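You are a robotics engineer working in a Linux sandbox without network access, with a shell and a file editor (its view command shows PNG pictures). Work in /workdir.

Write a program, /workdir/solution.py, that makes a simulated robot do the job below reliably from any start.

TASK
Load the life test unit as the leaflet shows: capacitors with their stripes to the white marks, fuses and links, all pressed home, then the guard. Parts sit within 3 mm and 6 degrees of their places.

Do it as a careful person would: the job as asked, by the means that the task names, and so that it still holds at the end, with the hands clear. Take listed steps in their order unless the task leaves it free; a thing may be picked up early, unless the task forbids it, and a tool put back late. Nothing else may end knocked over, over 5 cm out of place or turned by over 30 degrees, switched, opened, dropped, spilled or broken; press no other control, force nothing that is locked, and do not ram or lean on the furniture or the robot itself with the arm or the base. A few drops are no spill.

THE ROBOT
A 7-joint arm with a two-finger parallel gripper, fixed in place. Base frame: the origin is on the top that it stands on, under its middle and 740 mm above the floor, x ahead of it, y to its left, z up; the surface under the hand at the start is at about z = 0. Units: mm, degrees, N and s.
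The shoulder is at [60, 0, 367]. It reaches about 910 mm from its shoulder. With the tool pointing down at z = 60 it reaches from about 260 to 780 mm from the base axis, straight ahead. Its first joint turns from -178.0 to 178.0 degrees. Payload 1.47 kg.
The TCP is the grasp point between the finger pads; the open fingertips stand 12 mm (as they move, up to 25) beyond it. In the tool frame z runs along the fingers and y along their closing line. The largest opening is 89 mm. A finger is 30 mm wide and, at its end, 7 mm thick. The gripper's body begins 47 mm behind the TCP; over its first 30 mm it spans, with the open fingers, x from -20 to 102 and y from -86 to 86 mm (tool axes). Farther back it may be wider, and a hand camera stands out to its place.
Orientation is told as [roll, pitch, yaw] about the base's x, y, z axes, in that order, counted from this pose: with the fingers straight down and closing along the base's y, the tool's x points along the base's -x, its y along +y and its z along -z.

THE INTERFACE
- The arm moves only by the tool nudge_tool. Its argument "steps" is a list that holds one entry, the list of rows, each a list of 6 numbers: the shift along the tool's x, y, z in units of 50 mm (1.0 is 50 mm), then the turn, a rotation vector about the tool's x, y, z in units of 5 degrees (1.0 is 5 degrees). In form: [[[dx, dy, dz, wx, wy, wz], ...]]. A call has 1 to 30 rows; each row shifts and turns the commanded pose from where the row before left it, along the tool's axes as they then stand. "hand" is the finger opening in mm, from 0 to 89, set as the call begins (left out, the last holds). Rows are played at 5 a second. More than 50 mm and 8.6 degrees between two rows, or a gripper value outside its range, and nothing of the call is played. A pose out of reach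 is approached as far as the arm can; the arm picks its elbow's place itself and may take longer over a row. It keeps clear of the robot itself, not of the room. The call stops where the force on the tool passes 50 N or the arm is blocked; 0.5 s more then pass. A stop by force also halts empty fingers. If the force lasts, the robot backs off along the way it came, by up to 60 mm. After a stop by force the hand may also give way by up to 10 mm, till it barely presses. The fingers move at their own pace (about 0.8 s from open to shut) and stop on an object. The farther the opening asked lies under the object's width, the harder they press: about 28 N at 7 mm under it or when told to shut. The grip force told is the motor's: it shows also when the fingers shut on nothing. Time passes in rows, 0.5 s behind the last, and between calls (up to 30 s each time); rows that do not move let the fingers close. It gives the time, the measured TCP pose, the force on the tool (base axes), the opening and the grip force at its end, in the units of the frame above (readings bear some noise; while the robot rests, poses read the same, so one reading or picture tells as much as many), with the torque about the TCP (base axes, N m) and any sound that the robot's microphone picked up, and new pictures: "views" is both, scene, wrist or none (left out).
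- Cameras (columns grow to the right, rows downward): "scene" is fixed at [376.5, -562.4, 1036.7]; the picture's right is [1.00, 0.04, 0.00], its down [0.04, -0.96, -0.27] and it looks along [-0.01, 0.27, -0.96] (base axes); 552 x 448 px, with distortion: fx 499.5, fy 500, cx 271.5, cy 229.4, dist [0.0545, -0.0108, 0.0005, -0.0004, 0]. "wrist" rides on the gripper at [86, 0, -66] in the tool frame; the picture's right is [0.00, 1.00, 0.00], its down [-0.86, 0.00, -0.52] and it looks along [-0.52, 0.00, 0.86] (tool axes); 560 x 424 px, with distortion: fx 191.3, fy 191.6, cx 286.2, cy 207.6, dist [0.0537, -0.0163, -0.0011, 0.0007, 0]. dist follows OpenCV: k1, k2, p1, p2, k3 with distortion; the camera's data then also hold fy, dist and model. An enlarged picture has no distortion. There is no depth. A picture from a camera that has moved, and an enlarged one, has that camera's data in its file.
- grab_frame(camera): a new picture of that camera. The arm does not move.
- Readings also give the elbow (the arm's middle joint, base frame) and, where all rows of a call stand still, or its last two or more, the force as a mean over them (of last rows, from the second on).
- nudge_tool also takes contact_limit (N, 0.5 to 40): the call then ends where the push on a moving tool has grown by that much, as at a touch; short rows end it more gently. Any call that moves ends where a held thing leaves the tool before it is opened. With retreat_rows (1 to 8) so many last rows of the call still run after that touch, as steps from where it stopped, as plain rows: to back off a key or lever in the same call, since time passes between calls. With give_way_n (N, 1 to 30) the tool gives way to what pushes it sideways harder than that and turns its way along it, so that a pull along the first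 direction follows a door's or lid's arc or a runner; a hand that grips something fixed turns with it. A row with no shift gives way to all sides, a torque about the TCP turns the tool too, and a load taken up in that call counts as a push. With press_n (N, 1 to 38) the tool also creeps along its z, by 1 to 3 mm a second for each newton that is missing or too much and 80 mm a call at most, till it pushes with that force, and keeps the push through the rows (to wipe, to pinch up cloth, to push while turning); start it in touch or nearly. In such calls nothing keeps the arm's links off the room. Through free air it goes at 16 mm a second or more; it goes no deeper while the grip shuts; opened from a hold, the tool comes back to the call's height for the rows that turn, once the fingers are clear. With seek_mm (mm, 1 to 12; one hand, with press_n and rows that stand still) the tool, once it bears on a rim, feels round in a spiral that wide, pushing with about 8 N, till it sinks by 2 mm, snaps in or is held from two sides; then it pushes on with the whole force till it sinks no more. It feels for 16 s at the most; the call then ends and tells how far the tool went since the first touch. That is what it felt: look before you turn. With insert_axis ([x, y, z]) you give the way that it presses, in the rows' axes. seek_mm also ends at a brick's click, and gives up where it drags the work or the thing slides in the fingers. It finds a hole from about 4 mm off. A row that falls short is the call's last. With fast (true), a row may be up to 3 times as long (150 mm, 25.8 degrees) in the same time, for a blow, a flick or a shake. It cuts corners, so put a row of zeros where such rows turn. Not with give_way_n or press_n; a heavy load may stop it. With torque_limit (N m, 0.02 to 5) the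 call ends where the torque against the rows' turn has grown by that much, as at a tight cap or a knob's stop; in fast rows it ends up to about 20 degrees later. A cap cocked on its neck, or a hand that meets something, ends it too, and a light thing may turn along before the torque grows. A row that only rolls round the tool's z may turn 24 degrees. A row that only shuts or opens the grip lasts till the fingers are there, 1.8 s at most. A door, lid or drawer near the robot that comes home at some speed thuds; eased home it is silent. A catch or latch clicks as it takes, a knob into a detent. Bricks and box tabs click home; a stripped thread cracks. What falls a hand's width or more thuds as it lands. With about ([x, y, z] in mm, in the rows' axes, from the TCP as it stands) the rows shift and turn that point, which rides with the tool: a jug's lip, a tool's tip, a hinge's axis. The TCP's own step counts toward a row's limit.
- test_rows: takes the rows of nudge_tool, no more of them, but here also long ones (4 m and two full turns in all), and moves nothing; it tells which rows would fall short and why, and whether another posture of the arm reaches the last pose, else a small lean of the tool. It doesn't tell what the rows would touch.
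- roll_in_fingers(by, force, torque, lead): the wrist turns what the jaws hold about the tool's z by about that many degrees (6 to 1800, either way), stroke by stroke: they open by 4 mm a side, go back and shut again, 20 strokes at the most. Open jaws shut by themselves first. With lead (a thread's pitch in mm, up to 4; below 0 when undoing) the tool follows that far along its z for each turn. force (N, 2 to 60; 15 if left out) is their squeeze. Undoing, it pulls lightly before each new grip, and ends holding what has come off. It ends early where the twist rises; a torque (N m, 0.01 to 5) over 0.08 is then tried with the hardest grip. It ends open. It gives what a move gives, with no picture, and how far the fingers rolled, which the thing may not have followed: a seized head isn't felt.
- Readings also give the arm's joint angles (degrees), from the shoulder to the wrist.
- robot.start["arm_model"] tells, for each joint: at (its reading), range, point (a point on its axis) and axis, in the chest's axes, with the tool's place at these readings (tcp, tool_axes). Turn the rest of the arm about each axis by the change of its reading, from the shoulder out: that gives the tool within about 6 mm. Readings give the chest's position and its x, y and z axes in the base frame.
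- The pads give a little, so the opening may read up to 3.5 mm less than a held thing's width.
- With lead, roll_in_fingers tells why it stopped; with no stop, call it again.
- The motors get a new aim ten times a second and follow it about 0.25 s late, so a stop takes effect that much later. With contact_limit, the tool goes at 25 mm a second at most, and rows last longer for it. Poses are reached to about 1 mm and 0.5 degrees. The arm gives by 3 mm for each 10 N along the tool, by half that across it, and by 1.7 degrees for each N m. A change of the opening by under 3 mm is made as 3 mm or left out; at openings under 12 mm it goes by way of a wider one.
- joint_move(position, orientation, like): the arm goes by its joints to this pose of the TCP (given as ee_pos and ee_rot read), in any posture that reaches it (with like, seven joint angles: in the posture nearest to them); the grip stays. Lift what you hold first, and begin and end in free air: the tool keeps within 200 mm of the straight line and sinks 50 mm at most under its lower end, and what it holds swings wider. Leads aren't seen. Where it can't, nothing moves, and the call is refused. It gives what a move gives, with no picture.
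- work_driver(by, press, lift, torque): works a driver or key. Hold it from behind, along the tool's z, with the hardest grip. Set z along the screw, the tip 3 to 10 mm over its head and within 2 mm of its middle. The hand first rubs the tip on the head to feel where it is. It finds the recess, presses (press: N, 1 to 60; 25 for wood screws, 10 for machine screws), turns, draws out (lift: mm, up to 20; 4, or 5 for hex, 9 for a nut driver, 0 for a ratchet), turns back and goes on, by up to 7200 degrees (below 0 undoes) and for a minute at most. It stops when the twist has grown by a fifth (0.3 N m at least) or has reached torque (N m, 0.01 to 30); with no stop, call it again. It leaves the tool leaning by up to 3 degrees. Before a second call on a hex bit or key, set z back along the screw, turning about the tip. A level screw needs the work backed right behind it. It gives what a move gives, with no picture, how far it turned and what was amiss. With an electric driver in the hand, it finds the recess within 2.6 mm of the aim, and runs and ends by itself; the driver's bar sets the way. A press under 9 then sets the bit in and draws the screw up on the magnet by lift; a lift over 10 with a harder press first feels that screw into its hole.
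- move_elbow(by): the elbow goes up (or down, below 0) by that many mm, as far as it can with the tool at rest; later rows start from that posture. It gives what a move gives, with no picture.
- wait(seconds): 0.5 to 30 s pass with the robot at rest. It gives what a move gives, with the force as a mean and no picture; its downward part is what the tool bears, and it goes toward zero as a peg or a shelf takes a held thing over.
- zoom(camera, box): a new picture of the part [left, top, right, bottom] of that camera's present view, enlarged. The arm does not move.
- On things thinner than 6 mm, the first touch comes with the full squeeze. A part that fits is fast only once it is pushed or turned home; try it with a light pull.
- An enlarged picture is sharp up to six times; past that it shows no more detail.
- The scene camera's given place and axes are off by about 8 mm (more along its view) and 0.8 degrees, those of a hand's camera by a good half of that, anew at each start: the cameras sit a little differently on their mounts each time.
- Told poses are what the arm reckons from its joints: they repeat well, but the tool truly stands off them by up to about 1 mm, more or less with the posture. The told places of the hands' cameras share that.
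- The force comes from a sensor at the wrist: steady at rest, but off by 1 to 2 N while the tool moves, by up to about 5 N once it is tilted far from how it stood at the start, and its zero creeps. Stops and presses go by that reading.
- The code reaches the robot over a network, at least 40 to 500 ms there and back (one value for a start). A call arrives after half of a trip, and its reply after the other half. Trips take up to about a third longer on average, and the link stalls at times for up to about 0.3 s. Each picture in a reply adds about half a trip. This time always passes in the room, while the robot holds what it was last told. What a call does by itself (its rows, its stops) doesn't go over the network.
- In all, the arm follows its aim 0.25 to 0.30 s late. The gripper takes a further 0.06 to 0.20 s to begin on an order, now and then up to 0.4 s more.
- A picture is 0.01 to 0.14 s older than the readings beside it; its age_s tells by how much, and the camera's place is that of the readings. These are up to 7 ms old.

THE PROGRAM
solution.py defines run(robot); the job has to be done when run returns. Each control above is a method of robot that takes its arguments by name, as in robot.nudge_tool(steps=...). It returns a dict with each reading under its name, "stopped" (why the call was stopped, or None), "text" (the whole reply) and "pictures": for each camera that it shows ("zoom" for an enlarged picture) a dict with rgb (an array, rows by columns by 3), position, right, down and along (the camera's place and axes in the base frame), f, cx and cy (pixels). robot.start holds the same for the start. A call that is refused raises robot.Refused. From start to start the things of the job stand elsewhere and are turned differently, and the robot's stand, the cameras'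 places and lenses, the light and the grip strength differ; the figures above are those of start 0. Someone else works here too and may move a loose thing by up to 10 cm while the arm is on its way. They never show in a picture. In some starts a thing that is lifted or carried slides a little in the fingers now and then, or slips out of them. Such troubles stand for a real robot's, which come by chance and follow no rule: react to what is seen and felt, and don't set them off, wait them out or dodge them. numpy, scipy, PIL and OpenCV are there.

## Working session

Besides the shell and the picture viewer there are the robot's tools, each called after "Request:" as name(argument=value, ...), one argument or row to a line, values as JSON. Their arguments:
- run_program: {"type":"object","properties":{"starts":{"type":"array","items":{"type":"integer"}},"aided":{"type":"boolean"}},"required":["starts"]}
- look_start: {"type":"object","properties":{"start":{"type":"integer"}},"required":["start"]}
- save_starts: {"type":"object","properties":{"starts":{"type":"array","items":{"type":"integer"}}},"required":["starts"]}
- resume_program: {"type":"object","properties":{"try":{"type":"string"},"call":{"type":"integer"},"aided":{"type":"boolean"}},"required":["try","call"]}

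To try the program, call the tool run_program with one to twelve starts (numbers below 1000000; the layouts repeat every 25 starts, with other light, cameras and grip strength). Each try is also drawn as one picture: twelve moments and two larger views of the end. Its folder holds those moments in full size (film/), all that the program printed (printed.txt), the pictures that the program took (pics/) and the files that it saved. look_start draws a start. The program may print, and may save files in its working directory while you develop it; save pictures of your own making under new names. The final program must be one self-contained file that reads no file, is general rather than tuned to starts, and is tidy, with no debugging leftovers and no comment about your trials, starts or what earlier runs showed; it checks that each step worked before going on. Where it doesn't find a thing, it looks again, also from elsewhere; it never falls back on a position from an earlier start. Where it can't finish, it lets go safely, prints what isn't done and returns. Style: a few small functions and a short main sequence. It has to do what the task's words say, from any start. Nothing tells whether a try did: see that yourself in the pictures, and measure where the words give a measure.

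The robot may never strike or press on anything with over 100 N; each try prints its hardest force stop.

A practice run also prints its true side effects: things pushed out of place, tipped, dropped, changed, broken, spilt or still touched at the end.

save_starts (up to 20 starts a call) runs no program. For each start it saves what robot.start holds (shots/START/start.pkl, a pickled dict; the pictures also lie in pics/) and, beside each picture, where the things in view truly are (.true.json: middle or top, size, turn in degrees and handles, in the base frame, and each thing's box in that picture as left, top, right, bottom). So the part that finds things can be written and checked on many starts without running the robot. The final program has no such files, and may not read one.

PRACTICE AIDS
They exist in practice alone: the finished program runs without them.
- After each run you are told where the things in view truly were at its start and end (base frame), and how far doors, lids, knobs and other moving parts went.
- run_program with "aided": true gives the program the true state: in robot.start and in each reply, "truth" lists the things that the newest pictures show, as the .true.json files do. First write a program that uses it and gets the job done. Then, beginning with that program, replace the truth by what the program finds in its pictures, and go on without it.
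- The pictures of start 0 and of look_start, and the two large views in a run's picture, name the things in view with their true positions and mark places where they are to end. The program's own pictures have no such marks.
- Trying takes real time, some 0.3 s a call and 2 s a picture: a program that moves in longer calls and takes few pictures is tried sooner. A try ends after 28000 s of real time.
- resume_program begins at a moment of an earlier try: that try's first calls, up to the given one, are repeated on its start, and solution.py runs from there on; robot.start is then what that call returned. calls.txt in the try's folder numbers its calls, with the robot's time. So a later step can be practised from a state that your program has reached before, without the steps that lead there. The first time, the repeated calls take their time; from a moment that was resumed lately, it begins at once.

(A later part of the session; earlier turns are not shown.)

```bash
cd /workdir; cat src/h_bench.py src/i_work.py
```

```text
# ---------------------------------------------------------------- what is where

class Part:
    def __init__(self, kind, T):
        self.kind, self.pose = kind, T

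    @property
    def place(self):
        return self.pose[:3, 3]


class Bench:
    """The robot's picture of the bench, and the looks that keep it true."""

    def __init__(self, hand, eye):
        self.hand, self.eye = hand, eye
        self.unit = self.kit = self.leaflet = None
        self.level = 0.0
        self.parts, self.filled, self.views, self.rejected = [], [], [], []

    def floor(self):
        return [block(self.kit, 0, 0, 4000, 4000, -200, 0)] + kit_solids(self.kit)[:1]

    def fitted_solids(self):
        return [part_solids(socket.kind, seat(self.unit, socket))[0] for socket in self.filled]

    def obstacles(self, *left_out):
        return (kit_solids(self.kit)[1:] + unit_solids(self.unit) + self.fitted_solids() + leaflet_solids(self.leaflet) + STAND
                + [solid for part in self.parts if part not in left_out for solid in part_solids(part.kind, part.pose)])

    def solids(self, *left_out):
        return self.floor() + self.obstacles(*left_out)

    def glance(self):
        """Rough places of the unit, the board and the leaflet from the scene camera."""
        view = self.eye.scene()
        score, unit = search_unit(view, flat(*view.at_height(view.centre, 0)[:2], 0), 450)
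        if score < 0.3:
            raise Setback("the unit is not in the scene picture")
        self.unit, self.kit = unit, search_kit([view], unit)[1]
        self.leaflet = search_leaflet([view], self.kit)[1] @ shift(y=-25)

    def calibrate(self):
        views, seen = [], []

        def fresh(tools):
            return -np.minimum(np.min([apart(T, tools)[1] for T in seen], 0), 75) / 25 if seen else 0

        for sights in [[sight(0, 0)]] + [[sight(28, bearing + d) for d in (-25, 0, 25)] for bearing in range(0, 360, 90)]:
            with suppress(Setback):
                views.append(self.eye.look(apply(self.unit, [(0, -10, 35)])[0], 215, sights, [240, 280], self.solids(), fresh))
                seen.append(self.hand.pose)
        self.eye.mount, self.unit, self.eye.gains = calibrate(views, self.unit)
        self.level = np.clip(self.unit[2, 3], -1.5, 1.5)

    def find_unit(self):
        """Look at the unit anew; tells how far it has shifted."""
        before = self.unit
        landmarks = [mark for socket in SOCKETS for mark in socket_landmarks(socket)[socket in self.filled:]]
        for _ in range(3):
            view = self.eye.look(apply(self.unit, [(0, -10, 35)])[0], 240, sights_round(0, 12), [250, 300], self.solids())
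            score, rough = search_unit(view, self.unit, 110, np.arange(-30, 31, 5))
            far, angle = apart(self.unit, rough)
            note("find_unit", score, far, angle)
            if far > 2 or angle > 1.2:
                self.unit = rough
            if score > 0.3 and far < 25:
                self.unit = align([view], self.unit, landmarks, (3, 1.5), 1)
                return apart(before, self.unit)[0]
        raise Setback("the unit is not where it was")

    def survey(self, leans=(0, 15, 30), aside=0):
        """Picture the whole board and the table round it."""
        self.views, self.rejected = [], []
        for x, y in [(-280, -85), (-280, 150), (0, 150), (0, -85), (280, -85), (280, 150)]:
            with suppress(Setback):
                point = apply(self.kit, [(x + aside, y, 15)])[0]
                self.views.append(self.eye.look(point, 380, sights_round(*leans), [330, 400], self.solids()))
        if len(self.views) < 3:
            raise Setback("the board can't be looked over")
        guess = flat(*self.kit[:2, 3], heading(self.kit), self.level)
        self.kit = align(self.views, search_kit(self.views, guess, 110, np.arange(-12, 13, 3))[1], holder_landmarks(), (5, 2.5))
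        self.leaflet = search_leaflet(self.views, self.kit)[1]

    def measure(self, kind, place, radius=16):
        """Look at a part from several sides till its pose is sure."""
        views, used = [], []

        def fresh(tools):
            sights = place - (tools @ self.eye.on_tool)[:, :3, 3]
            return 25 * np.maximum(sights / norm(sights)[:, None] @ np.transpose(used) - 0.72, 0).max(1) if used else 0

        while len(views) < 5:
            views.append(self.eye.look(place, 50 + 2 * radius, sights_round(0, 15, 32, 45), [190, 240], self.solids(), fresh))
            used.append((place - views[-1].pose[:3, 3]) / norm(place - views[-1].pose[:3, 3]))
            if len(views) < 2:
                continue
            fit = fit_part(views, kind, place, radius)
            lowest = apply(fit.pose, shape_of(kind).skin[:, :3])[:, 2].min()
            good = (fit.support > 0.7) & (fit.colour.max() > 0.35) & (lowest > (45 if kind is GUARD else -4.5))
            note("measure", kind, fit, views)
            if good.sum() >= 2 and kind is GUARD:
                return flat(*fit.pose[:2, 3], heading(fit.pose), fit.pose[2, 3])
            if good.sum() >= 2 and (fit.margin > 120 or len(views) > 3):
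                return fit.pose
            if not good.any() and (len(views) > 2 or fit.colour.max() < 0.2 or lowest < -7):
                break
        raise Setback(f"no {name_of(kind)} is there")

    def remeasure(self, part):
        self.parts.remove(part)
        part.pose = self.measure(part.kind, part.place)
        self.parts.append(part)

    def loose(self, kind):
        return [part for part in self.parts if part.kind is kind]

    def lacking(self, kind):
        """How many parts of this kind are neither fitted nor known."""
        wanted = 1 if kind is GUARD else sum(socket.kind is kind and socket not in self.filled for socket in SOCKETS)
        return wanted - len(self.loose(kind))

    def spots(self, kind, on_unit=False):
        """The places in the last survey that look like a part of this kind, likeliest first."""
        fixed = unit_solids(self.unit)[7:12] if on_unit else unit_solids(self.unit)[:7] + kit_solids(self.kit)[1:] * (kind is LINK)
        others = fixed + self.fitted_solids() + leaflet_solids(self.leaflet) + STAND
        others += [part_solids(part.kind, part.pose)[0] for part in self.parts if part.kind is not kind]
        places = spot_parts(self.views, kind, self.kit, 72 if kind is GUARD else 50 if on_unit else 19, others)
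        return places[distance(unit_solids(self.unit)[0], places) < 25] if on_unit else places

    def find(self, kind, on_unit=False):
        """Measure the likeliest places till no part of this kind is lacking."""
        if self.lacking(kind) <= 0:
            return
        for place in self.spots(kind, on_unit)[:self.lacking(kind) + len(self.loose(kind)) + 3]:
            taken = [part.place for part in self.parts if part.kind is not GUARD] + [p for k, p in self.rejected if k is kind]
            if self.lacking(kind) <= 0 or any(norm((place - p)[:2]) < 14 for p in taken):
                continue
            self.rejected.append((kind, place))
            with suppress(Setback):
                T = self.measure(kind, place)
                known = [part.place for part in self.parts] + [solid.pose[:3, 3] for solid in self.fitted_solids()]
                if all(norm(T[:3, 3] - p) > 8 for p in known):
                    self.parts.append(Part(kind, T))

    def take_stock(self):
        """Look the bench over, forget the parts that have left their places and find all that are lacking."""
        for leans, aside in [((0, 15, 30), 0), ((15, 30), 70), ((30, 40), -70)]:
            self.survey(leans, aside)
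            for kind in KINDS:
                places = self.spots(kind)[:12, :2] if self.loose(kind) else []
                self.parts = [part for part in self.parts if part.kind is not kind or (norm(places - part.place[:2]) < 11).any()]
            for on_unit in (False, True):
                for kind in KINDS:
                    self.find(kind, on_unit)
            note("stock", [(name_of(kind), self.lacking(kind)) for kind in KINDS if self.lacking(kind)])
            if not any(self.lacking(kind) > 0 for kind in KINDS):
                return


# ---------------------------------------------------------------- handling a part

def resting(T):
    """A prior for a part that lies as before, but may have been shifted and turned on the bench."""
    def residuals(poses, trust):
        change = poses - T
        return np.c_[1.5 * change[:, 2, 3], 15 * change[:, 2, :3], 0.1 * trust * change[:, :2, 3], 3 * trust * change[:, 0, :3]]
    return residuals


def clamped(kind, tool, grip, lens):
    """A prior for a part that is squared by the pads, but may have slid and turned between them."""
    ray = inverse(grip)[:3, 3] - lens

    def residuals(poses, trust):
        held = inverse(tool) @ poses
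        change = held - inverse(grip)
        square = held[:, 1, 2:3] if kind.family == "capacitor" else (held[:, :3, :3] @ grip[:3, 1])[:, ::2]
        return np.c_[20 * square, change[:, :3, 3] * [0.25 * trust, 0.2, 0.25 * trust], 1.8 * trust * change[:, :3, 3] @ ray / norm(ray),
                     25 * trust * change[:, :3, 2], 1.5 * trust * change[:, :3, 0]]
    return residuals


class Worker:
    """Takes parts up, puts them down and presses them home."""

    def __init__(self, bench):
        self.bench, self.hand, self.eye = bench, bench.hand, bench.eye
        self.part = self.grip = self.first_grip = self.width = self.firm = None
        self.way_out, self.misses = UP, []

    @property
    def held_pose(self):
        return self.hand.pose @ inverse(self.grip)

    @property
    def holding(self):
        return self.part is not None and self.hand.width > (self.width - 3 if self.firm else 0.55 * self.width)

    def glide(self, target, pace=20.0):
        """A straight move that has to meet nothing."""
        stopped = self.hand.line(target, pace, contact_limit=7)
        if stopped:
            raise Setback(f"the hand met something: {stopped}")

    def settle(self, target):
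        """Go to the target, and once more by what is then missing."""
        self.glide(target)
        self.hand.rest()
        far, angle = apart(self.hand.pose, target)
        note("settle", untwist(inverse(target) @ self.hand.pose).round(2))
        if far > 3 or angle > 2:
            raise Setback("the hand did not get to its place")
        if far > 0.6 or angle > 0.4:
            self.hand.aim = self.hand.pose
            self.glide(target)

    def take(self, part, move):
        hand = self.hand
        self.misses.append(part.pose @ move.grip)
        hand.grip(move.opening)
        hand.travel(pose(p=move.way_in * HOVER) @ part.pose @ move.grip, self.bench.solids(), move.postures[0])
        hand.rest()
        view = self.eye.snap(part.place, 100 if part.kind is GUARD else 80)
        fit = refit(view, part.kind, part.pose, resting(part.pose), 2)
        far, angle = apart(part.pose, fit.pose)
        note("hover", part.kind, fit, far, angle, [view])
        if fit.support < 0.45 or far > 3.5 or angle > 7:
            self.misses.pop()
            raise Moved(part)
        if part.kind is not GUARD:
            part.pose = pose(p=(fit.pose - part.pose)[:3, 3] * [1, 1, 0]) @ part.pose
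        tool, self.way_out = part.pose @ move.grip, move.way_in
        stopped = hand.line(pose(p=move.way_in * 8) @ tool, contact_limit=4) or hand.line(tool, 1.5, contact_limit=3)
        note("down", bool(stopped), (hand.pose - tool)[:3, 3], hand.reading["ft_force"], probe(hand, move.way_in) if stopped else "")
        if (hand.pose - tool)[:3, 3] @ move.way_in > 3:
            raise Setback("the fingers landed on something")
        if stopped:
            hand.line(pose(p=0.8 * move.way_in) @ hand.pose)
        hand.grip(0)
        note("grip", hand.width, move.width, hand.reading["grasp_force"], hand.reading["ft_force"])
        if not (-3.5 if move.firm else -0.45 * move.width) < hand.width - move.width < (2 if move.firm else 4):
            raise Setback("the grip is not on the part")
        self.part, self.width, self.firm = part, hand.width, move.firm
        self.bench.parts.remove(part)
        self.hold(inverse(part.pose) @ hand.pose)
        self.first_grip = self.grip
        hand.line(pose(p=move.way_in * 12) @ hand.aim, 3)
        hand.line(pose(p=move.way_in * (HOVER - 12)) @ hand.aim, 10)
        self.check_hold()
        self.misses.pop()

    def hold(self, grip):
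        self.grip = grip
        corners = grid(*[np.linspace(-1, 1, 7 if self.part.kind is GUARD else 3)] * 3)
        points = [apply(solid.pose, corners * solid.half) for solid in part_solids(self.part.kind, inverse(grip))]
        self.hand.load = np.insert(np.vstack(points), 3, 1.0, axis=1)

    def check_hold(self):
        """See how the part sits in the fingers now."""
        self.hand.rest()
        if not self.holding:
            raise Setback("the part has slipped out")
        if not self.firm:
            return
        kind, expected = self.part.kind, self.hand.pose @ inverse(self.first_grip)
        view = self.eye.snap(expected[:3, 3], 70)
        tool = self.eye.tool_at(view)
        fit = refit(view, kind, expected, clamped(kind, tool, self.first_grip, self.eye.on_tool[:3, 3]), 3)
        note("held", kind, fit, untwist(inverse(expected) @ fit.pose).round(1), [view])
        if fit.support < 0.5:
            raise Setback("the part in the fingers can't be made out")
        seen = inverse(fit.pose) @ tool
        far, angle = apart(self.first_grip, seen)
        if far > 2.5 or angle > (6 if kind is GUARD else 4):
            self.first_grip = seen
        self.hold(self.first_grip if kind is GUARD else seen)

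    def carry(self, move, back=0):
        """Bring the held part over its goal; if the arm can, so much farther back along the tool."""
        hand, backs = self.hand, np.array([back, back / 2, 0])
        aboves = shift(z=HOVER - backs / 2) @ move.goal @ self.grip @ shift(z=-backs)
        postures, arrived = hand.arm.solve(aboves, np.tile(move.postures[1], (3, 1)), 15)
        best = arrived.argmax() if arrived.any() else 2
        hand.travel(aboves[best], self.bench.solids(), postures[best] if arrived.any() else None)
        self.way_out = UP
        self.check_hold()

    def sight_socket(self, socket):
        """The socket's offset as seen from this posture, and the covariance of what stays unsure in the aim."""
        unit = self.bench.unit
        middle = apply(unit, [socket[1:]])[0]
        view = self.eye.snap(middle, 90)
        points, pixels = spot(view, unit, socket_landmarks(socket), 4)
        ray = middle - view.pose[:3, 3]
        along = np.outer(ray[:2], ray[:2]) / norm(ray) ** 2
        offset, spread = np.zeros(2), 1.0 * np.eye(2) + 1.5 * along
        if len(points):
            seen = np.mean([view.at_height(u, p[2]) - p for p, u in zip(apply(unit, points), pixels)], 0)[:2]
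            offset, spread = seen - (1 - ramp(-ray[2] / norm(ray), 0.4, 0.7)) * along @ seen, 0.3 * np.eye(2) + 1.5 * along
        note("sight", socket, len(points), offset, -ray[2] / norm(ray), [view])
        return shift(*offset), spread

    def bear_down(self, most, zero, steps):
        """Push down step by step with up to `most` newtons, yielding the force after each step.

        The arm gives outwards under a load, so it aims inwards by as much; it yields to sideways force and to twist.
        """
        hand, load, foreseen = self.hand, np.zeros(6), 0
        inwards = (hand.arm.points[0] - hand.pose[:3, 3]) * [1, 1, 0]
        for _ in range(steps):
            depth = np.clip((most - load[2]) / 2.5, -0.5, 2.2)
            growth = load[2] + depth - foreseen
            foreseen += growth
            way = 0.28 * growth * inwards / norm(inwards) + 0.25 * load[:3] * [1, 1, 0] - depth * UP
            middle, spin = hand.pose[:3, 3], 0.0
            if self.part:
                middle = self.held_pose[:3, 3]
                torque = load[5] + np.cross(hand.pose[:3, 3] - middle, load[:3])[2] / 1000
                spin = np.clip(10 * torque, -1, 1) * (0.15 if self.part.kind is GUARD else 1)
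            if hand.step(pose(p=middle + way) @ turn("z", spin) @ pose(p=-middle) @ hand.aim):
                return
            load = hand.wrench - zero
            yield load[2]

    def feel_in(self, goal, rim, play, spread):
        """Peck lightly at the likeliest places till the part sinks in; a miss stands about `rim` mm above the goal."""
        hand, places = self.hand, grid(*[np.arange(-4.5, 4.6, 0.25)] * 2)
        chance = (1 + (places @ np.linalg.inv(spread) * places).sum(1) / 5) ** -3.5
        covers = np.exp(-0.5 * (norm(places[:, None] - places) / (0.8 * play)) ** 2)
        self.glide(shift(z=rim + 18) @ goal @ self.grip)
        self.settle(shift(z=rim + 3.5) @ goal @ self.grip)
        zero, top = hand.rest(), rim

        def height():
            return (self.held_pose - goal)[2, 3]

        for peck in range(PECKS):
            aim = shift(*places[(covers @ chance).argmax()]) @ goal @ self.grip
            if peck:
                hand.line(shift(z=max(2, rim + 2.5 - height())) @ hand.aim, 3)
                if peck % 8 == 0:
                    self.check_hold()
                hand.aim = hand.pose
                hand.line(pose(p=(aim - hand.pose)[:3, 3] * [1, 1, 0]) @ pose(aim[:3, :3], hand.pose[:3, 3]))
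            for force in (1.5, 3.5):
                if rim - 3 < height() < rim + 1.5 or force < 2:
                    hand.line(shift(z=rim - 7) @ aim, 0.6, contact_limit=force)
                    note("peck", force, (self.held_pose - goal)[:3, 3], bool(hand.reading["stopped"]), (hand.wrench - zero).round(2))
            at = (self.held_pose - goal)[:3, 3]
            if rim - 3 < at[2] < top - 0.6:
                for step, _ in enumerate(self.bear_down(7, zero, 9)):
                    note("  ease", untwist(inverse(goal) @ hand.aim @ inverse(self.grip)).round(1), untwist(inverse(goal) @ self.held_pose).round(1), (hand.wrench - zero).round(2))
                    if height() < rim - 3 or (step > 2 and height() > top - 1):
                        break
            if height() < rim - 3:
                return
            if at[2] > rim + 3 or not self.holding:
                break
            top = np.clip(at[2], top, rim + 1)
            chance *= 1 - 0.9 * np.exp(-0.5 * (norm(places - at[:2]) / play) ** 4)
        raise Setback(f"the {name_of(self.part.kind)} does not go in")

    def sink(self, goal, force):
        """Lower the held part till it bears, a little past the goal at most; tells how high it stays."""
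        self.hand.line(shift(z=(goal - self.held_pose)[2, 3] - 3) @ self.hand.pose, 0.8, contact_limit=force)
        note("sink", (self.held_pose - goal)[:3, 3], bool(self.hand.reading["stopped"]), self.hand.reading["ft_force"])
        return (self.held_pose - goal)[2, 3]

    def release(self, way):
        hand, part = self.hand, self.part
        part.pose = self.held_pose
        hand.grip(self.width + 7)
        self.part, self.way_out, hand.load = None, way, hand.load[:0]
        self.bench.parts.append(part)
        self.glide(pose(p=way * HOVER) @ hand.pose)

    def set_down(self, part, move):
        """Move a part to a ring or to a free place."""
        self.take(part, move)
        self.carry(move)
        if part.kind.family == "capacitor" and move.goal[2, 2] > 0.9 and move.firm:
            self.feel_in(move.goal, part.kind.pin_length, 2.0, 1.5 * np.eye(2))
        else:
            self.glide(shift(z=7 if move.firm else 18) @ move.goal @ self.grip)
        if self.sink(move.goal, 2) > (3 if move.goal[2, 2] > 0.9 else 6) and move.firm:
            raise Setback(f"the {name_of(part.kind)} does not come down on its place")
        self.release(move.way_out)

    def plug(self, part, move, socket):
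        """Bring a part into its socket, as deep as the grip allows."""
        self.take(part, move)
        self.carry(move, 40)
        offset, spread = self.sight_socket(socket)
        goal = offset @ move.goal
        if part.kind.family == "capacitor":
            self.feel_in(goal, COLLAR_TOP - PCB_TOP, 1.0, spread)
        else:
            self.feel_in(goal, LEAD_IN, 0.6, spread)
        self.sink(goal, 14 if lean_of(self.hand.pose) < 25 else 3.5)
        self.release(move.way_out)

    def press(self, part, socket):
        """Press a part home with the shut fingertips; tells whether it went down to its seat."""
        hand, home, solids = self.hand, seat(self.bench.unit, socket), self.bench.solids()
        tools = home @ shift(z=part.kind.size[2] / 2 + fingertip(0)) @ turn("z", [90, 270, 60, 120, 240, 300, 0, 180]) @ pose(DOWN)
        postures, costs = hand.arm.postures(shift(z=HOVER) @ tools, solids, hand.joints)
        best = np.argmin(costs + [0, 0, 0.2, 0.2, 0.2, 0.2, 1, 1])
        hand.travel(shift(z=HOVER) @ tools[best], solids, postures[best] if np.isfinite(costs[best]) else None)
        self.way_out = UP
        hand.grip(0)
        note("before press", [self.eye.snap(home[:3, 3], 80)])
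        self.glide(shift(z=15) @ tools[best])
        hand.line(shift(z=-4) @ tools[best], 1.5, contact_limit=2.5)
        touch = hand.pose
        note("touch", (touch - tools[best])[:3, 3], hand.reading["ft_force"])
        if not hand.reading["stopped"]:
            raise Setback(f"the {name_of(part.kind)} is not in its socket")
        firm = self.push()
        height = (hand.pose - tools[best])[2, 3]
        hand.line(pose(p=(hand.pose - touch)[:3, 3] * [0, 0, 1]) @ touch, 4)
        hand.line(shift(z=HOVER) @ tools[best], 15)
        hand.rest()
        view = self.eye.snap(home[:3, 3], 80)
        fit = refit(view, part.kind, home, resting(home), 2)
        note("home", part.kind, fit, firm, height, untwist(inverse(home) @ fit.pose).round(1), [view])
        if fit.support > 0.6:
            part.pose = fit.pose
        else:
            self.bench.remeasure(part)
        return firm and abs(height) < 2.6

    def push(self):
        """Push down harder and harder, till a little past a snap or to the full force; tells whether it came to that."""
        hand, start, past_snap = self.hand, self.hand.pose[:3, 3], 0
        for force in self.bear_down(40, hand.rest(), 24):
            note("  push", (hand.aim[:3, 3] - start).round(1), (hand.pose[:3, 3] - start).round(1), hand.wrench[:3].round(1), hand.reading.get("heard"))
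            past_snap += past_snap > 0 or "snap" in hand.reading["text"]
            if force > 37.5 or past_snap > 2:
                return True
            if norm((hand.pose[:3, 3] - start)[:2]) > 5:
                break
        return past_snap > 0

    def cover(self, guard, move):
        """Set the guard down between its tabs."""
        self.take(guard, move)
        self.carry(move)
        self.feel_in(move.goal, TAB_TOP - PCB_TOP, 1.5, 1.5 * np.eye(2))
        if self.sink(move.goal, 5) > 2.5:
            raise Setback("the guard does not go down between its tabs")
        self.release(move.way_out)

    def back_off(self):
        """After a setback: lay a held part back where it was taken, let go and lift the hand clear."""
        hand = self.hand
        hand.aim = hand.pose
        if self.holding:
            with suppress(Setback):
                hand.line(shift(z=25) @ hand.pose, 5)
                hand.travel(shift(z=HOVER) @ self.part.pose @ self.grip, self.bench.solids())
            self.sink(self.part.pose, 2)
            self.way_out = UP
        self.part, hand.load = None, hand.load[:0]
        hand.grip(min(hand.width + 7, 89))
        hand.line(pose(p=self.way_out * HOVER) @ hand.pose, contact_limit=10)
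```

```bash
cd /workdir; cat src/j_job.py dev/note.py dev/res.py dev/ed.py dev/sb.py dev/mk.sh
```

```text
# ---------------------------------------------------------------- deciding the next move

def free_of(kind, goals, solids, gap):
    """Those goals at which the part keeps this gap from the solids."""
    points = np.vstack([apply(solid.pose, grid(*[np.linspace(-1, 1, 5)] * 3) * solid.half) for solid in part_solids(kind, np.eye(4))])
    return goals[clearance(apply(goals, points), np.zeros(len(points)), solids) > gap]


def socket_goals(unit, socket):
    """A capacitor goes to its seat in the grip; a fuse or link, either way round, only with the ends of its pins."""
    home = seat(unit, socket)
    if socket.kind.family == "capacitor":
        return Goals(home[None], np.zeros(1), 16)
    return Goals(home @ shift(z=socket.kind.pin_length - LEAD_IN) @ turn("z", [0, 180]), np.zeros(2), 60)


def ring_goals(bench, part):
    """Upright on a free ring, where the hand can then take the capacitor from above."""
    solids = bench.obstacles(part)
    rings = np.array([bench.kit @ shift(x, y, RING_TOP + part.kind.size[2] / 2) for x, y, _ in RINGS])
    rings = free_of(part.kind, rings, solids[len(RINGS):], 4)
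    tools = rings @ shift(z=part.kind.size[2] / 2) @ pose(DOWN)
    costs = bench.hand.arm.postures(tools, solids, bench.hand.joints)[1] / 2 + strain(tools) if len(rings) else np.zeros(0)
    rings, costs = rings[np.isfinite(costs)], costs[np.isfinite(costs)]
    return Goals((rings[:, None] @ turn("z", np.arange(0, 360, 30))).reshape(-1, 4, 4), np.repeat(costs, 12), 60)


def free_places(bench, part):
    """Poses on the board, with their costs, in which the hand can take the lying part at a slant from its top end."""
    kind, solids = part.kind, bench.obstacles(part)
    x, y, yaw = grid(np.arange(-315, 316, 30), np.arange(-130, 131, 26), np.arange(0, 360, 30)).T
    places = bench.kit @ flat(x, y, yaw, BOARD_TOP + kind.size[1] / 2)
    places = free_of(kind, places @ turn("x", 90), solids, 16)
    tools = [places @ turn("x", -45) @ turn("z", 90) @ pose(DOWN) @ shift(z=-22) @ turn("z", roll) for roll in (0, 180)]
    gaps = [hand_gaps(shift(z=8) @ tool, np.full(len(tool), kind.size[0]), 14, solids, False) for tool in tools]
    far = norm(places[:, :3, 3] - part.place)
    costs = strain(tools[0]) + 4 * ramp(gaps[0], 8, 0) + 4 * ramp(gaps[1], 8, 0) + far / 400 + 3 * (far < 45)
    best = np.argsort(costs + 0.5 * RANDOM.random(len(costs)))[:24]
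    return places[best], costs[best]


def on_board(bench, kind, poses):
    lowest = apply(poses, shape_of(kind).edges[:, :3])[..., 2].min(-1)
    return shift(z=bench.kit[2, 3] + BOARD_TOP - lowest) @ poses


def lying_goals(bench, part):
    """Lying on a free place with any side up; a part that stands on its head may also be tipped past its balance there."""
    kind, (places, costs) = part.kind, free_places(bench, part)
    rolls = turn("z", np.arange(0, 360, 15) - levelling(kind, part.pose) if kind.family == "capacitor" else [0, 180])
    if part.pose[2, 2] < -0.8:
        places, costs = np.concatenate([places, places @ turn("x", 35)]), np.r_[costs, costs + 2]
    return Goals(on_board(bench, kind, (places[:, None] @ rolls).reshape(-1, 4, 4)), np.repeat(costs, len(rolls)), 60)


def shifted_goals(bench, part):
    """On a free place, but with the same side up as now."""
    places, costs = free_places(bench, part)
    bearings = [np.degrees(np.arctan2(T[..., 1, 2], T[..., 0, 2])) for T in (places, part.pose)]
    poses = flat(places[:, 0, 3], places[:, 1, 3], bearings[0] - bearings[1]) @ pose(part.pose[:3, :3])
    return Goals(on_board(bench, part.kind, poses), costs, 60)


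def guard_rest_goals(bench, guard):
    x, y, yaw = grid(np.arange(-280, 281, 35), np.arange(-110, 111, 22), np.arange(0, 360, 90)).T
    places = bench.kit @ flat(x, y, yaw, BOARD_TOP + GUARD_DROP)
    places = free_of(GUARD, places[norm(places[:, :3, 3] - guard.place) > 90], bench.obstacles(guard), 8)
    return Goals(places, norm(places[:, :3, 3] - guard.place) / 200, 25)


def cheapest(worker, parts, goals_for, grips_for=firm_grips):
    """The part with the cheapest move to its goals, and that move; None if there is none."""
    bench, moves = worker.bench, []
    for part in parts:
        goals = goals_for(bench, part)
        if len(goals.pose):
            moves.append((part, plan_move(worker.hand, grips_for(part), part.pose, goals, bench.floor(), bench.obstacles(part), worker.misses)))
    return min(((part, move) for part, move in moves if move), key=lambda pair: pair[1].cost, default=None)


def clearing_move(worker, parts):
    """A move that takes one of these parts to a free place."""
    if parts and parts[0].kind is GUARD:
        return cheapest(worker, parts, guard_rest_goals)
    choice = cheapest(worker, parts, lying_goals)
    if choice and choice[1].cost < 11:
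        return choice
    pinch = cheapest(worker, parts, shifted_goals, pinches)
    return min(filter(None, (choice, pinch)), key=lambda pair: pair[1].cost, default=None)


def neighbours(bench, parts):
    """The other loose things close to these parts, nearest first."""
    def gap(other):
        return min(distance(solid, part.place) for solid in part_solids(other.kind, other.pose) for part in parts if part is not other)

    return sorted((other for other in bench.parts if parts != [other] and gap(other) < 70), key=gap)


def blockers(bench, socket):
    """The loose parts that lie in or over this socket."""
    body = part_solids(socket.kind, seat(bench.unit, socket))[0]
    shaft = Solid(shift(z=20) @ body.pose, body.half + [0, 0, 20], body.round)
    return [part for part in bench.parts if distance(shaft, apply(part.pose, shape_of(part.kind).skin[:, :3])).min() < 3]


def next_move(worker, socket):
    """The part to move next, its move, and whether that ends in the socket."""
    bench = worker.bench
    parts = blockers(bench, socket)[:1] or bench.loose(socket.kind)
    if not parts:
        raise Setback(f"no {name_of(socket.kind)} is to be found")
    wanted = parts[0].kind is socket.kind
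    direct = wanted and cheapest(worker, parts, lambda *_: socket_goals(bench.unit, socket))
    if direct:
        return *direct, True
    choice = wanted and socket.kind.family == "capacitor" and cheapest(worker, parts, ring_goals)
    choice = choice or clearing_move(worker, parts)
    for other in [] if choice else neighbours(bench, parts):
        choice = choice or clearing_move(worker, [other])
    if not choice:
        raise Setback(f"there is no way to take the {name_of(parts[0].kind)}")
    return *choice, False


# ---------------------------------------------------------------- the job

def stands_in(part, home, most_high):
    """Whether the part stands in its socket, a capacitor with its stripe to the mark, at most so high over its seat."""
    off = untwist(inverse(home @ turn("z", [0] if part.kind.family == "capacitor" else [0, 180])) @ part.pose)
    return bool(((norm(off[:, :2]) < 3) & (off[:, 2] < most_high) & (np.abs(off[:, 5]) < 7) & (norm(off[:, 3:5]) < 9)).any())


def advance(worker, socket):
    """Make the next move towards filling this socket; returns the part if it now stands in there."""
    bench = worker.bench
    part, move, last = next_move(worker, socket)
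    note("MOVE", socket, part.kind, part.place, last, move.firm, move.cost, lean_of(part.pose @ move.grip), lean_of(move.goal @ move.grip), (move.goal @ move.grip)[2, 0], move.goal, move.width, move.opening)
    try:
        if last:
            before = bench.unit
            if bench.find_unit() > 4:
                raise Setback("the unit has been moved")
            worker.plug(part, move._replace(goal=bench.unit @ inverse(before) @ move.goal), socket)
            return part
        worker.set_down(part, move)
        if move.firm and part.pose[2, 2] > 0.9 and part.kind is not GUARD:
            return None
    except Moved:
        pass
    bench.remeasure(part)
    return None


def fill(worker, socket):
    """Bring a part into this socket, by way of a ring or a free place where needed, and press it home."""
    bench = worker.bench
    part = next((part for part in bench.loose(socket.kind) if stands_in(part, seat(bench.unit, socket), 10)), None)
    for _ in range(10):
        part = part or advance(worker, socket)
        for _ in range(2 if part else 0):
            if worker.press(part, socket) and stands_in(part, seat(bench.unit, socket), 3.5):
                bench.parts.remove(part)
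                bench.filled.append(socket)
                return
            bench.find_unit()
            bench.remeasure(part)
            if not stands_in(part, seat(bench.unit, socket), 10):
                break
        part = None
    raise Setback(f"the {name_of(socket.kind)} would not go home")


def cover(worker):
    bench = worker.bench
    if not bench.loose(GUARD):
        raise Setback("the guard is not to be found")
    guard = bench.loose(GUARD)[0]
    bench.remeasure(guard)
    bench.find_unit()
    goals = bench.unit @ flat(0, GUARD_Y, np.array([0, 180]), PCB_TOP + GUARD_DROP)
    choice = cheapest(worker, [guard], lambda *_: Goals(goals, np.zeros(2), 25))
    if not choice:
        raise Setback("there is no way to take the guard")
    worker.cover(*choice)
    bench.remeasure(guard)
    far, angle = apart(goals, guard.pose)
    note("guard", far, angle)
    if far.min() > 2.5 or angle.min() > 3:
        raise Setback("the guard does not sit in its place")


def set_up(worker):
    hand, bench = worker.hand, worker.bench
    hand.line(shift(z=max(0, 380 - hand.pose[2, 3])) @ hand.pose, 40)
    bench.glance()
    bench.calibrate()
    bench.take_stock()


def look_elsewhere(worker):
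    """Swing the arm to another place, so that the scene camera sees what it has hidden."""
    target = turn("z", RANDOM.uniform(-70, 70)) @ pose(DOWN, (400, 0, 420))
    worker.hand.travel(target, [block(np.eye(4), 0, 0, 4000, 4000, -200, 300)])


def recover(worker):
    worker.back_off()
    with suppress(Setback):
        worker.bench.find_unit()
    worker.bench.take_stock()


def persist(worker, step, *arguments, tries=7):
    """Try a step till it works, looking everything over after each setback."""
    for _ in range(tries):
        try:
            step(worker, *arguments)
            return True
        except Setback as setback:
            print("Setback:", setback)
            note("SETBACK", setback)
        try:
            (look_elsewhere if step is set_up else recover)(worker)
        except Setback as setback:
            note("SETBACK in recovery", setback)
    return False


def run(robot):
    hand = Hand(robot)
    worker = Worker(Bench(hand, Eye(hand)))
    done = (persist(worker, set_up) and all(persist(worker, fill, socket) for socket in SOCKETS)
            and persist(worker, cover))
    with suppress(Setback):
        hand.line(shift(z=80) @ hand.pose, contact_limit=10)
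    undone = [name_of(socket.kind) for socket in SOCKETS if socket not in worker.bench.filled] + ["guard"]
    print("The unit is loaded and its guard is on." if done else "Not fitted: " + ", ".join(undone))
import time as _time, pickle as _pickle, traceback as _tb
np.set_printoptions(precision=2,suppress=True,linewidth=200)
_N={'n':0,'hand':None}
def _overlay(view,kind,T,size=240,span=62):
    e=Evidence(view,kind,T[:3,3]); _,_,px,run=e.outline(T[None]); c=view.project(T[:3,3]); k=size/(span*e.scale)
    M=np.array([[k,0,size/2-k*c[0]],[0,k,size/2-k*c[1]]]); im=cv2.warpAffine(np.clip(view.rgb,0,255).astype('u1'),M,(size,size),flags=cv2.INTER_AREA)
    for p,r in zip(px,run):
        a,b=((p+s*r-c)*k+size/2 for s in (-.25,.25)); cv2.line(im,tuple(np.round(np.clip(a,-999,999)*16).astype(int)),tuple(np.round(np.clip(b,-999,999)*16).astype(int)),(0,255,0),1,cv2.LINE_AA,4)
    return im
def _fmt(a):
    if isinstance(a,Kind): return name_of(a)
    if isinstance(a,Fit): return f"at {a.pose[:3,3].round(1)} z{a.pose[:3,2].round(2)} sup {np.round(a.support,2)} col {np.round(a.colour,2)} mar {a.margin:.0f}"
    if isinstance(a,Socket): return f"socket{SOCKETS.index(a)}"
    if isinstance(a,(float,np.floating)): return f"{a:.2f}"
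    if isinstance(a,np.ndarray) and a.shape==(4,4): return str(untwist(a).round(1))
    return str(a)
def note(*a):
    views=[v for x in a if isinstance(x,list) for v in x if isinstance(v,View)]
    a=[x for x in a if not(isinstance(x,list) and x and isinstance(x[0],View))]; tag=''
    if views:
        _N['n']+=1; tag=f"[{_N['n']:03d}]"; kind=[x for x in a if isinstance(x,Kind)]; fit=[x for x in a if isinstance(x,Fit)]
        im=np.hstack([_overlay(v,kind[0],fit[0].pose) if fit else np.clip(v.rgb,0,255).astype('u1') for v in views]).copy()
        cv2.putText(im,f"{_N['n']} {a[0]}",(2,12),0,.42,(255,0,255),1,cv2.LINE_AA); cv2.imwrite(f"n{_N['n']:03d}.jpg",im[...,::-1])
    h=_N['hand']; kind=[x for x in a if isinstance(x,Kind)]; fit=[x for x in a if isinstance(x,Fit)]
    if kind and fit and _N.get('truth'):
        k=kind[0]; T=fit[0].pose; c=apply(T,[(0,0,-k.pin_length/2 if k is not GUARD else -24.5)])[0]
        ts=[t for t in _N['truth'] if k.family in t['name'] and (k.colour in t['name'] or k is GUARD)]
        if ts:
            t=min(ts,key=lambda t:norm(c-t['centre'])); a.append(f"| err {(c-t['centre']).round(1)} tilt {t['tilt']} yaw {t['yaw']:.0f}/{heading(T):.0f}")
    with open('log.txt','a') as f: f.write(f"t{h.reading['time']:.0f} c{_N.get('calls',0)} cpu{_time.process_time():.0f} {tag} "+' '.join(map(_fmt,a))+'\n')
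_init,_call=Hand.__init__,Hand.call
def _i(self,robot): _init(self,robot); _N['hand']=self
def _c(self,control,**k):
    _N['calls']=_N.get('calls',0)+1
    r=_call(self,control,**k)
    if r.get('truth'): _N['truth']=r['truth']
    if 'sound' in r['text'] or 'thud' in r['text'] or 'click' in r['text'].replace("brick's click",''): note('SOUND',[l for l in r['text'].split('\n') if 'sound' in l or 'thud' in l or 'click' in l])
    if r.get('stopped') and 'as much as was asked' not in r['stopped']: note('STOPPED',control,r['stopped'][:150])
    return r
Hand.__init__,Hand.call=_i,_c

_persist=persist
def persist(worker,step,*a,**k):
    b,e=worker.bench,worker.eye; tag=str(SOCKETS.index(a[0])) if a else step.__name__
    if not _N.get('saved'): _N['saved']=1; _pickle.dump({k:v for k,v in worker.hand.robot.start.items()},open('start.pkl','wb'))
    if b.unit is not None:
        _pickle.dump(dict(mount=e.mount,gains=e.gains,unit=b.unit,kit=b.kit,leaf=b.leaflet,level=b.level,parts=[(tuple(p.kind),p.pose) for p in b.parts],filled=[SOCKETS.index(s) for s in b.filled],calls=_N['calls']),open(f'state{tag}.pkl','wb'))
    note('=====',tag,'call',_N.get('calls',0))
    return _persist(worker,step,*a,**k)
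import builtins as _b
def print(*a): note('PRINT',*a); (a[0]!='Setback:') and _b.print(*a)

class Cap(Exception): pass
def probe(hand,way):
    f0=hand.rest(); aim=hand.aim
    hand.step(pose(p=-1.8*way)@aim); d=hand.wrench-f0; F,M=d[:3],d[3:]
    hand.step(aim); R=hand.pose[:3,:3]
    return f"PROBE F{(F@R).round(1)} r{((np.cross(F,M)*1000/max(F@F,.1))@R).round(0)} up{(UP@R).round(2)} q{hand.joints.round()}"
_rec=recover
def recover(worker):
    _N['setbacks']=_N.get('setbacks',0)+1
    if _N['setbacks']>_N.get('most',4): worker.back_off(); raise Cap('setbacks')
    _rec(worker)
_c2=Hand.call
def _c3(self,control,**k):
    if self.reading['time']-self.robot.start['time']>_N.get('limit',2400) and not _N.get('t0'): raise Cap('time')
    return _c2(self,control,**k)
Hand.call=_c3
_run=run
def run(robot):
    try: _run(robot)
    except Cap as c: print('CAP',c)
    note('END wall',_time.time()-_T0)
_T0=_time.time()
def restore(robot,d,s):
    S=_pickle.load(open(d,'rb')); st=_pickle.load(open(f'/workdir/shots/{s}/start.pkl','rb')); now=robot.start
    class R:
        start=st
        def __getattr__(self,n): return getattr(robot,n)
    hand=Hand(R()); eye=Eye(hand); b=Bench(hand,eye); hand.rest(); hand.aim=hand.pose
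    eye.mount,eye.gains,b.unit,b.kit,b.leaflet=S['mount'],S['gains'],S['unit'],S['kit'],S['leaf']
    b.parts=[Part([k for k in KINDS if k[:2]==t[:2]][0],T) for t,T in S['parts']]
    b.filled=[SOCKETS[i] for i in S.get('filled',[])]
    return hand,eye,b
def truth(hand,name,near):
    T=[t for t in hand.call('grab_frame',camera='scene')['truth'] if name in t['name']]
    T=min(T,key=lambda t:norm(np.array(t['centre'])-near)) if T else None
    note('TRUTH',T and {k:T[k] for k in('centre','yaw','tilt','foot_top_z')})
def shot(eye,P,span,tag): note(tag,[eye.snap(P,span)])
def steps_down(hand,n,d,limit=36,way=-UP):
    for i in range(n):
        r=hand.call('nudge_tool',steps=[[list(way@hand.pose[:3,:3]*d/50)+[0,0,0]]+[[0]*6]*2])
        note('  step',hand.pose[:3,3].round(2),np.round(r['ft_force'],1),r['width'],r['stopped'],r.get('sound',''), 'click' in r['text'])
        if abs(r['ft_force'][2])>limit or r['stopped']: break
def restore2(robot,d,state):
    S=_pickle.load(open(f'/workdir/runs/{d}/state{state}.pkl','rb')); st=_pickle.load(open(f'/workdir/runs/{d}/start.pkl','rb'))
    class R:
        start=st
        def __getattr__(self,n): return getattr(robot,n)
    hand=Hand(R()); eye=Eye(hand); b=Bench(hand,eye); _N['t0']=1; _N['saved']=1; hand.rest(); hand.aim=hand.pose
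    eye.mount,eye.gains,b.unit,b.kit,b.leaflet,b.level=S['mount'],S['gains'],S['unit'],S['kit'],S['leaf'],S.get('level',0.)
    b.parts=[Part([k for k in KINDS if k[:2]==t[:2]][0],T) for t,T in S['parts']]
    b.filled=[SOCKETS[i] for i in S.get('filled',[])]
    return hand,eye,b
def sub(path,a,b,n=1):
    s=open(path).read(); assert s.count(a)>=1,(path,a); open(path,'w').write(s.replace(a,b) if n==0 else s.replace(a,b,n))
def between(path,a,b,new):
    s=open(path).read(); i=s.index(a); j=s.index(b,i); open(path,'w').write(s[:i]+new+s[j:])
A,B,C,D,E,F,G,H,I,J=(__import__('glob').glob(f'/workdir/src/{c}_*.py')[0] for c in 'abcdefghij')
import sys,glob,re
for d in sorted(glob.glob(f'/workdir/runs/{sys.argv[1]}_start*')):
    L=open(d+'/log.txt').read().split('\n'); print('==',d.split('/')[-1],L[-2][:60]); cur='';ts=[]
    for i,l in enumerate(L):
        if '=====' in l: cur=l.split()[4]; ts.append(l.split()[0][1:])
        if 'SETBACK' in l or 'STOPPED' in l or 'SOUND' in l or 'posture differs' in l: print('  ',i+1,cur,' '.join(l.split()[:2]),' '.join(l.split()[3:])[:150])
    print('   times',' '.join(ts))
#!/bin/bash
cd /workdir; cat src/[a-y]_*.py "$@" > solution.py; date
```

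```bash
cd /workdir; sed -i "s/ or 'posture differs' in l//" dev/sb.py; for p in "100 143" "101 298" "107 106" "109 87" "123 47"; do set -- $p; echo "== $1"; sed -n "$(($2-12)),$(($2+4))p" runs/026_start$1/log.txt | cut -c1-190; done
```

```text
== 100
t637 c363 cpu90  sink [ 0.5  -0.32  5.74] True [0.0, -0.4, 2.6]
t645 c368 cpu90 [040] before press
t650 c370 cpu90  touch [-0.57 -0.37  7.04] [-0.2, -0.2, 1.2]
t652 c372 cpu90    push [-0.5  0.4 -2.2] [ 1.2  0.  -0.2] [ 0.  -0.2  3.6] None
t654 c373 cpu90    push [-1.1  0.7 -4.4] [ 1.3 -0.2 -0.6] [ 0.4 -0.4  5.8] None
t655 c374 cpu90    push [-1.5  1.  -6.6] [ 1.7 -0.6 -1.3] [ 0.3 -0.6  7.8] None
t657 c375 cpu90    push [-1.8  1.1 -8.8] [ 2.1 -1.1 -1.6] [ 0.8 -0.5 10.7] None
t658 c376 cpu90    push [ -2.2   1.5 -11. ] [ 2.5 -1.2 -2. ] [ 0.1 -0.9 13.5] None
t660 c377 cpu90    push [ -2.8   1.7 -13.2] [ 2.6 -1.4 -2.3] [ 0.  -0.5 16.8] None
t661 c378 cpu90    push [ -3.5   2.1 -15.4] [ 2.3 -1.7 -3.3] [ 0.4 -0.1 18.5] None
t663 c379 cpu90    push [ -3.8   2.3 -17.6] [ 2.6 -1.8 -3.6] [-0.3 -0.3 21.7] None
t664 c380 cpu90    push [ -4.6   2.7 -19.8] [ 3.1 -2.4 -4.2] [-0.2 -0.3 24.1] None
t666 c381 cpu90  STOPPED nudge_tool stopped in row 3: the force on the tool passed its limit at 50 N (the readings are from after the stop); the commanded pose is now the measured one
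t669 c385 cpu90 [041] home blue capacitor at [ 471.9 -302.4   55.1] z[0.01 0.01 1.  ] sup 0.9 col 0.71 mar 0 False 0.24 [-0.2 -0.5  0.  -0.8 -0.1 -0.1] | err [-1.1 -0.5 -0.9] tilt 0 yaw -45/
t673 c388 cpu91  find_unit 0.65 0.44 0.00
t682 c394 cpu94 [042] measure blue capacitor at [ 472.1 -302.2   55.1] z[0. 0. 1.] sup [0.9  0.85] col [0.74 0.72] mar 1031 | err [-0.9 -0.2 -0.9] tilt 0 yaw -45/-45
t688 c397 cpu94 [043] before press
== 101
t1152 c719 cpu147  peck 1.50 [ 0.14 -0.4   8.03] True [0.5  0.2  0.1  0.01 0.08 0.  ]
t1154 c720 cpu147  peck 3.50 [0.34 0.1  6.63] True [ 0.7   0.1   0.8  -0.03 -0.02  0.02]
t1157 c721 cpu147  sink [0.64 0.   5.13] True [0.8, -0.7, 1.3]
t1164 c726 cpu148 [078] before press
t1168 c728 cpu148  touch [0.2  0.26 6.77] [0.4, -0.2, 0.7]
t1171 c730 cpu148    push [-0.6 -0.  -2.2] [0.3 0.4 0. ] [-1.2  0.3  4.9] None
t1172 c731 cpu148    push [-2.2 -0.  -4.4] [-0.2  0.4 -0.1] [-0.3  0.2  7.6] None
t1173 c732 cpu148    push [-3.1  0.  -6.6] [-0.3  0.4 -0.3] [-0.1 -0.2 11.1] None
t1175 c733 cpu148    push [-4.2 -0.1 -8.8] [-0.2  0.3 -0.3] [-1.7  0.7 15.5] None
t1176 c734 cpu148    push [ -5.9   0.  -11. ] [-0.4  0.6 -0.4] [-1.4 -0.1 20.4] None
t1178 c735 cpu148    push [ -7.7  -0.  -13.2] [-1.7  0.1 -2.2] [ 0.4 -0.5 19.7] None
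t1179 c736 cpu148    push [ -7.5  -0.1 -15.4] [-1.5  0.4 -2.5] [-1.1 -0.5 23.6] None
t1180 c737 cpu148  STOPPED nudge_tool stopped in row 3: the force on the tool passed its limit at 50 N (the readings are from after the stop); the commanded pose is now the measured one
t1184 c741 cpu148 [079] home brown capacitor at [500.   27.6  49.9] z[-0.01  0.    1.  ] sup 0.83 col 0.74 mar 0 False 1.37 [ 0.3  0.2  0.   0.8 -0.1  0.6] | err [ 0.  -0.5 -2.1] tilt 1 yaw 
t1187 c744 cpu149  find_unit 0.61 0.37 0.00
t1194 c750 cpu151 [080] measure brown capacitor at [499.6  27.8  50.3] z[-0.01 -0.    1.  ] sup [0.93 0.88] col [0.66 0.58] mar 758 | err [-0.4 -0.2 -1.7] tilt 1 yaw -90/-89
t1199 c753 cpu151 [081] before press
== 107
t579 c288 cpu84 [037] before press
t585 c290 cpu84  touch [ 0.17 -0.49  6.93] [-0.2, -0.1, 0.0]
t588 c292 cpu84    push [-0.6  0.3 -2.2] [0.1 0.7 0.1] [-0.8  0.2  3.1] None
t590 c293 cpu84    push [-1.5  0.7 -4.4] [ 0.   0.7 -0.3] [-0.6  0.2  5.2] None
t592 c294 cpu84    push [-2.1  1.  -6.6] [ 0.3  1.2 -1.1] [-0.9  0.5  7.8] None
t594 c295 cpu84    push [-3.   1.5 -8.8] [ 0.2  1.1 -1.3] [-1.   0.7  9.9] None
t595 c296 cpu84    push [ -3.7   1.9 -11. ] [ 0.1  1.1 -1.6] [-0.7  0.9 12.7] None
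t597 c297 cpu84    push [ -4.5   2.5 -13.2] [-0.4  1.5 -1.9] [-1.   0.9 15.2] None
t599 c298 cpu84    push [ -5.4   3.  -15.4] [-0.1  1.8 -2.8] [-0.7  0.4 16.6] None
t600 c299 cpu84    push [ -5.9   3.3 -17.6] [ 0.   1.8 -3. ] [-1.9  0.7 19.5] None
t602 c300 cpu84    push [ -7.    3.9 -19.8] [-0.3  1.7 -3.3] [-1.5  0.7 22.1] None
t604 c301 cpu84    push [ -8.    4.4 -22. ] [-0.7  1.6 -3.7] [-1.4  1.1 24.5] None
t605 c302 cpu84  STOPPED nudge_tool stopped in row 3: the force on the tool passed its limit at 50 N (the readings are from after the stop); the commanded pose is now the measured one
t610 c306 cpu84 [038] home brown capacitor at [ 592.7 -243.3   50.5] z[0.01 0.01 1.  ] sup 0.9 col 0.63 mar 0 False 0.63 [-0.7 -0.4 -0.1 -0.3 -0.3 -0.3] | err [-0.3 -0.3 -0.5] tilt 1 yaw -91
t614 c309 cpu85  find_unit 0.65 1.49 1.00
t625 c315 cpu88 [039] measure brown capacitor at [ 593.3 -242.4   49.6] z[-0.04 -0.05  1.  ] sup [0.82 0.74] col [0.73 0.72] mar 683 | err [ 0.4  0.8 -1.3] tilt 1 yaw -91/-93
t630 c318 cpu88 [040] before press
== 109
t357 c247 cpu71  settle [ 0.61 -0.22 -0.14 -0.1  -0.06  0.13]
t362 c250 cpu71  peck 1.50 [-0.04  0.39  6.64] True [0.3  0.   0.6  0.03 0.08 0.02]
t365 c251 cpu71  sink [ 0.55 -0.35  4.54] True [0.5, -0.5, 1.3]
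t372 c256 cpu71 [031] before press
t376 c258 cpu71  touch [ 0.21 -0.46  6.78] [0.5, -0.3, 0.2]
t378 c260 cpu71    push [-0.5  0.4 -2.2] [ 0.5  0.  -0.1] [ 1.2 -0.7  3.1] None
t380 c261 cpu71    push [-1.   0.9 -4.4] [ 0.6  0.2 -0.8] [ 1.6 -0.4  5.9] None
t381 c262 cpu71    push [-1.3  1.5 -6.6] [ 1.3  0.8 -1. ] [1.6 0.5 9.8] None
t382 c263 cpu71    push [-1.9  2.5 -8.8] [ 1.6  1.1 -1.4] [ 1.6  0.6 13.3] None
t383 c264 cpu71    push [ -2.4   3.5 -11. ] [ 1.5  1.2 -1.8] [ 1.7  0.6 17.9] None
t384 c265 cpu71    push [ -3.1   4.6 -13.2] [ 1.2  1.9 -3.2] [ 1.8  0.2 19.4] None
t386 c266 cpu71    push [ -3.2   5.1 -15.4] [ 1.3  2.  -3.7] [ 1.2  0.8 23.6] None
t387 c267 cpu71  STOPPED nudge_tool stopped in row 3: the force on the tool passed its limit at 50 N (the readings are from after the stop); the commanded pose is now the measured one
t390 c271 cpu72 [032] home brown capacitor at [ 342.2 -251.7   51.4] z[-0.    0.01  1.  ] sup 0.82 col 0.65 mar 0 False 0.58 [-0.1 -0.1  0.1 -0.3  0.2  0. ] | err [ 0.2 -0.7 -0.6] tilt 0 yaw
t392 c274 cpu72  find_unit 0.62 0.24 0.00
t399 c280 cpu74 [033] measure brown capacitor at [ 341.9 -251.5   51.4] z[-0.    0.01  1.  ] sup [0.9  0.79] col [0.71 0.58] mar 837 | err [-0.1 -0.5 -0.6] tilt 0 yaw 39/39
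t403 c283 cpu75 [034] before press
== 123
t306 c160 cpu54  settle [-0.16 -0.29  0.02  0.12  0.21 -0.04]
t311 c162 cpu54  peck 1.50 [ 0.19 -0.4   7.45] True [-0.3  -0.2  -0.1   0.05  0.02  0.01]
t314 c163 cpu54  sink [ 1.13 -1.13  5.06] True [0.4, 0.8, 0.9]
t325 c169 cpu54 [020] before press
t330 c171 cpu54  touch [ 0.39 -0.28  7.84] [0.4, 0.5, 0.5]
t333 c173 cpu54    push [-0.5  0.3 -2.2] [-0.3  0.2 -0.1] [0.3 0.8 3.9] None
t335 c174 cpu54    push [-1.3  1.  -4.4] [-0.1  0.  -0.5] [-0.1  0.8  7.1] None
t336 c175 cpu54    push [-2.2  1.6 -6.6] [-0.1 -0.1 -0.9] [-0.6  1.1 11.2] None
t338 c176 cpu54    push [-3.3  2.4 -8.8] [-0.2 -0.1 -1.3] [-0.5  1.1 14.7] None
t340 c177 cpu54    push [ -4.4   3.1 -11. ] [-1.   1.  -2.7] [-1.7  1.2 17. ] None
t341 c178 cpu54    push [ -5.4   3.6 -13.2] [-1.7  1.2 -3. ] [-1.   1.9 19.6] None
t343 c179 cpu54    push [ -6.3   4.4 -15.4] [-1.9  1.2 -3.6] [-1.3  1.9 24.1] None
t344 c180 cpu54  STOPPED nudge_tool stopped in row 3: the force on the tool passed its limit at 50 N (the readings are from after the stop); the commanded pose is now the measured one
t348 c184 cpu55 [021] home blue capacitor at [ 392.7 -220.1   54.3] z[-0. -0.  1.] sup 0.83 col 0.82 mar 0 False 1.84 [ 0.3  0.8 -0.   0.2  0.   0.2] | err [ 1.7 -0.1 -1.7] tilt 0 yaw -45/-4
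t353 c187 cpu55  find_unit 0.67 1.18 0.00
t364 c193 cpu58 [022] measure blue capacitor at [ 393.  -221.8   54.6] z[-0.02  0.13  0.99] sup [0.66 0.69] col [0.8 0.8] mar 716 | err [ 2.  -2.1 -1.3] tilt 0 yaw -45/-42
t370 c196 cpu60 [023] measure blue capacitor at [ 392.7 -219.9   54.9] z[-0.01 -0.    1.  ] sup [0.88 0.75 0.81] col [0.9  0.73 0.68] mar 1135 | err [ 1.7  0.1 -1.1] tilt 0 yaw -45/-44
```

```bash
cd /workdir; ls runs/026_start100 | grep -v '^n[0-9]' ; grep -n -i "50 N" runs/026_start100/*.txt | cut -c1-300 | head; sed -n 376,384p runs/026_start100/calls.txt | cut -c1-400; for s in 100 101 102 104 107 109 112 116 121 123; do echo "== $s: $(grep -h snap runs/026_start$s/log.txt | grep push | awk '{print $(NF-1)}' | tr -d ']' | tr '\n' ' ')"; done
```

```text
calls.txt
film
film.png
log.txt
pics
printed.txt
solution.py
start.pkl
state0.pkl
state1.pkl
state2.pkl
state3.pkl
state4.pkl
state5.pkl
state6.pkl
runs/026_start100/log.txt:143:t666 c381 cpu90  STOPPED nudge_tool stopped in row 3: the force on the tool passed its limit at 50 N (the readings are from after the stop); the commanded pose is now the measured one
376 665.5 s nudge_tool
377 666.5 s nudge_tool
378 667.9 s nudge_tool
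379 669.2 s wait
380 669.5 s zoom
381 671.5 s joint_move
382 672.8 s wait
383 673.1 s zoom
384 676.6 s joint_move
== 100: 21.7 22.5 18.6 22.3 15.7 
== 101: 21.1 19.5 18.5 21.9 12.8 10.1 15.8 10.9 
== 102: 24.4 20.3 14.2  25.8 10.7 15.9 9.2 11.5  11.1 
== 104: 26.2 21.2 13.2 17.7 18.6 18.1 16.5  17.4 8.8 9.4 
== 107: 26.7 17.9 17.6 26.1 12.6 9.4 10.2 
== 109: 12.9 20.4 16.8 15.5 14.4 8.8 13.6 12.6 8.9 8.7 
== 112: 14.1 16.4 14.2 6.8 18.7  13.6 13.9 11.3 9.9 9.9 
== 116:  9.7 18.9 24.2 11.7 23.1 12.1 15.3 10.8 9.2 9.4 
== 121: 21.6 21.2 18.1 15.2 24.7 12.3 13.2 15.2 11.7 9.4 10.6 
== 123:  13.8 15.2 3.9 13.2 17.6 17.6 12.3 9.8 8.8 
```

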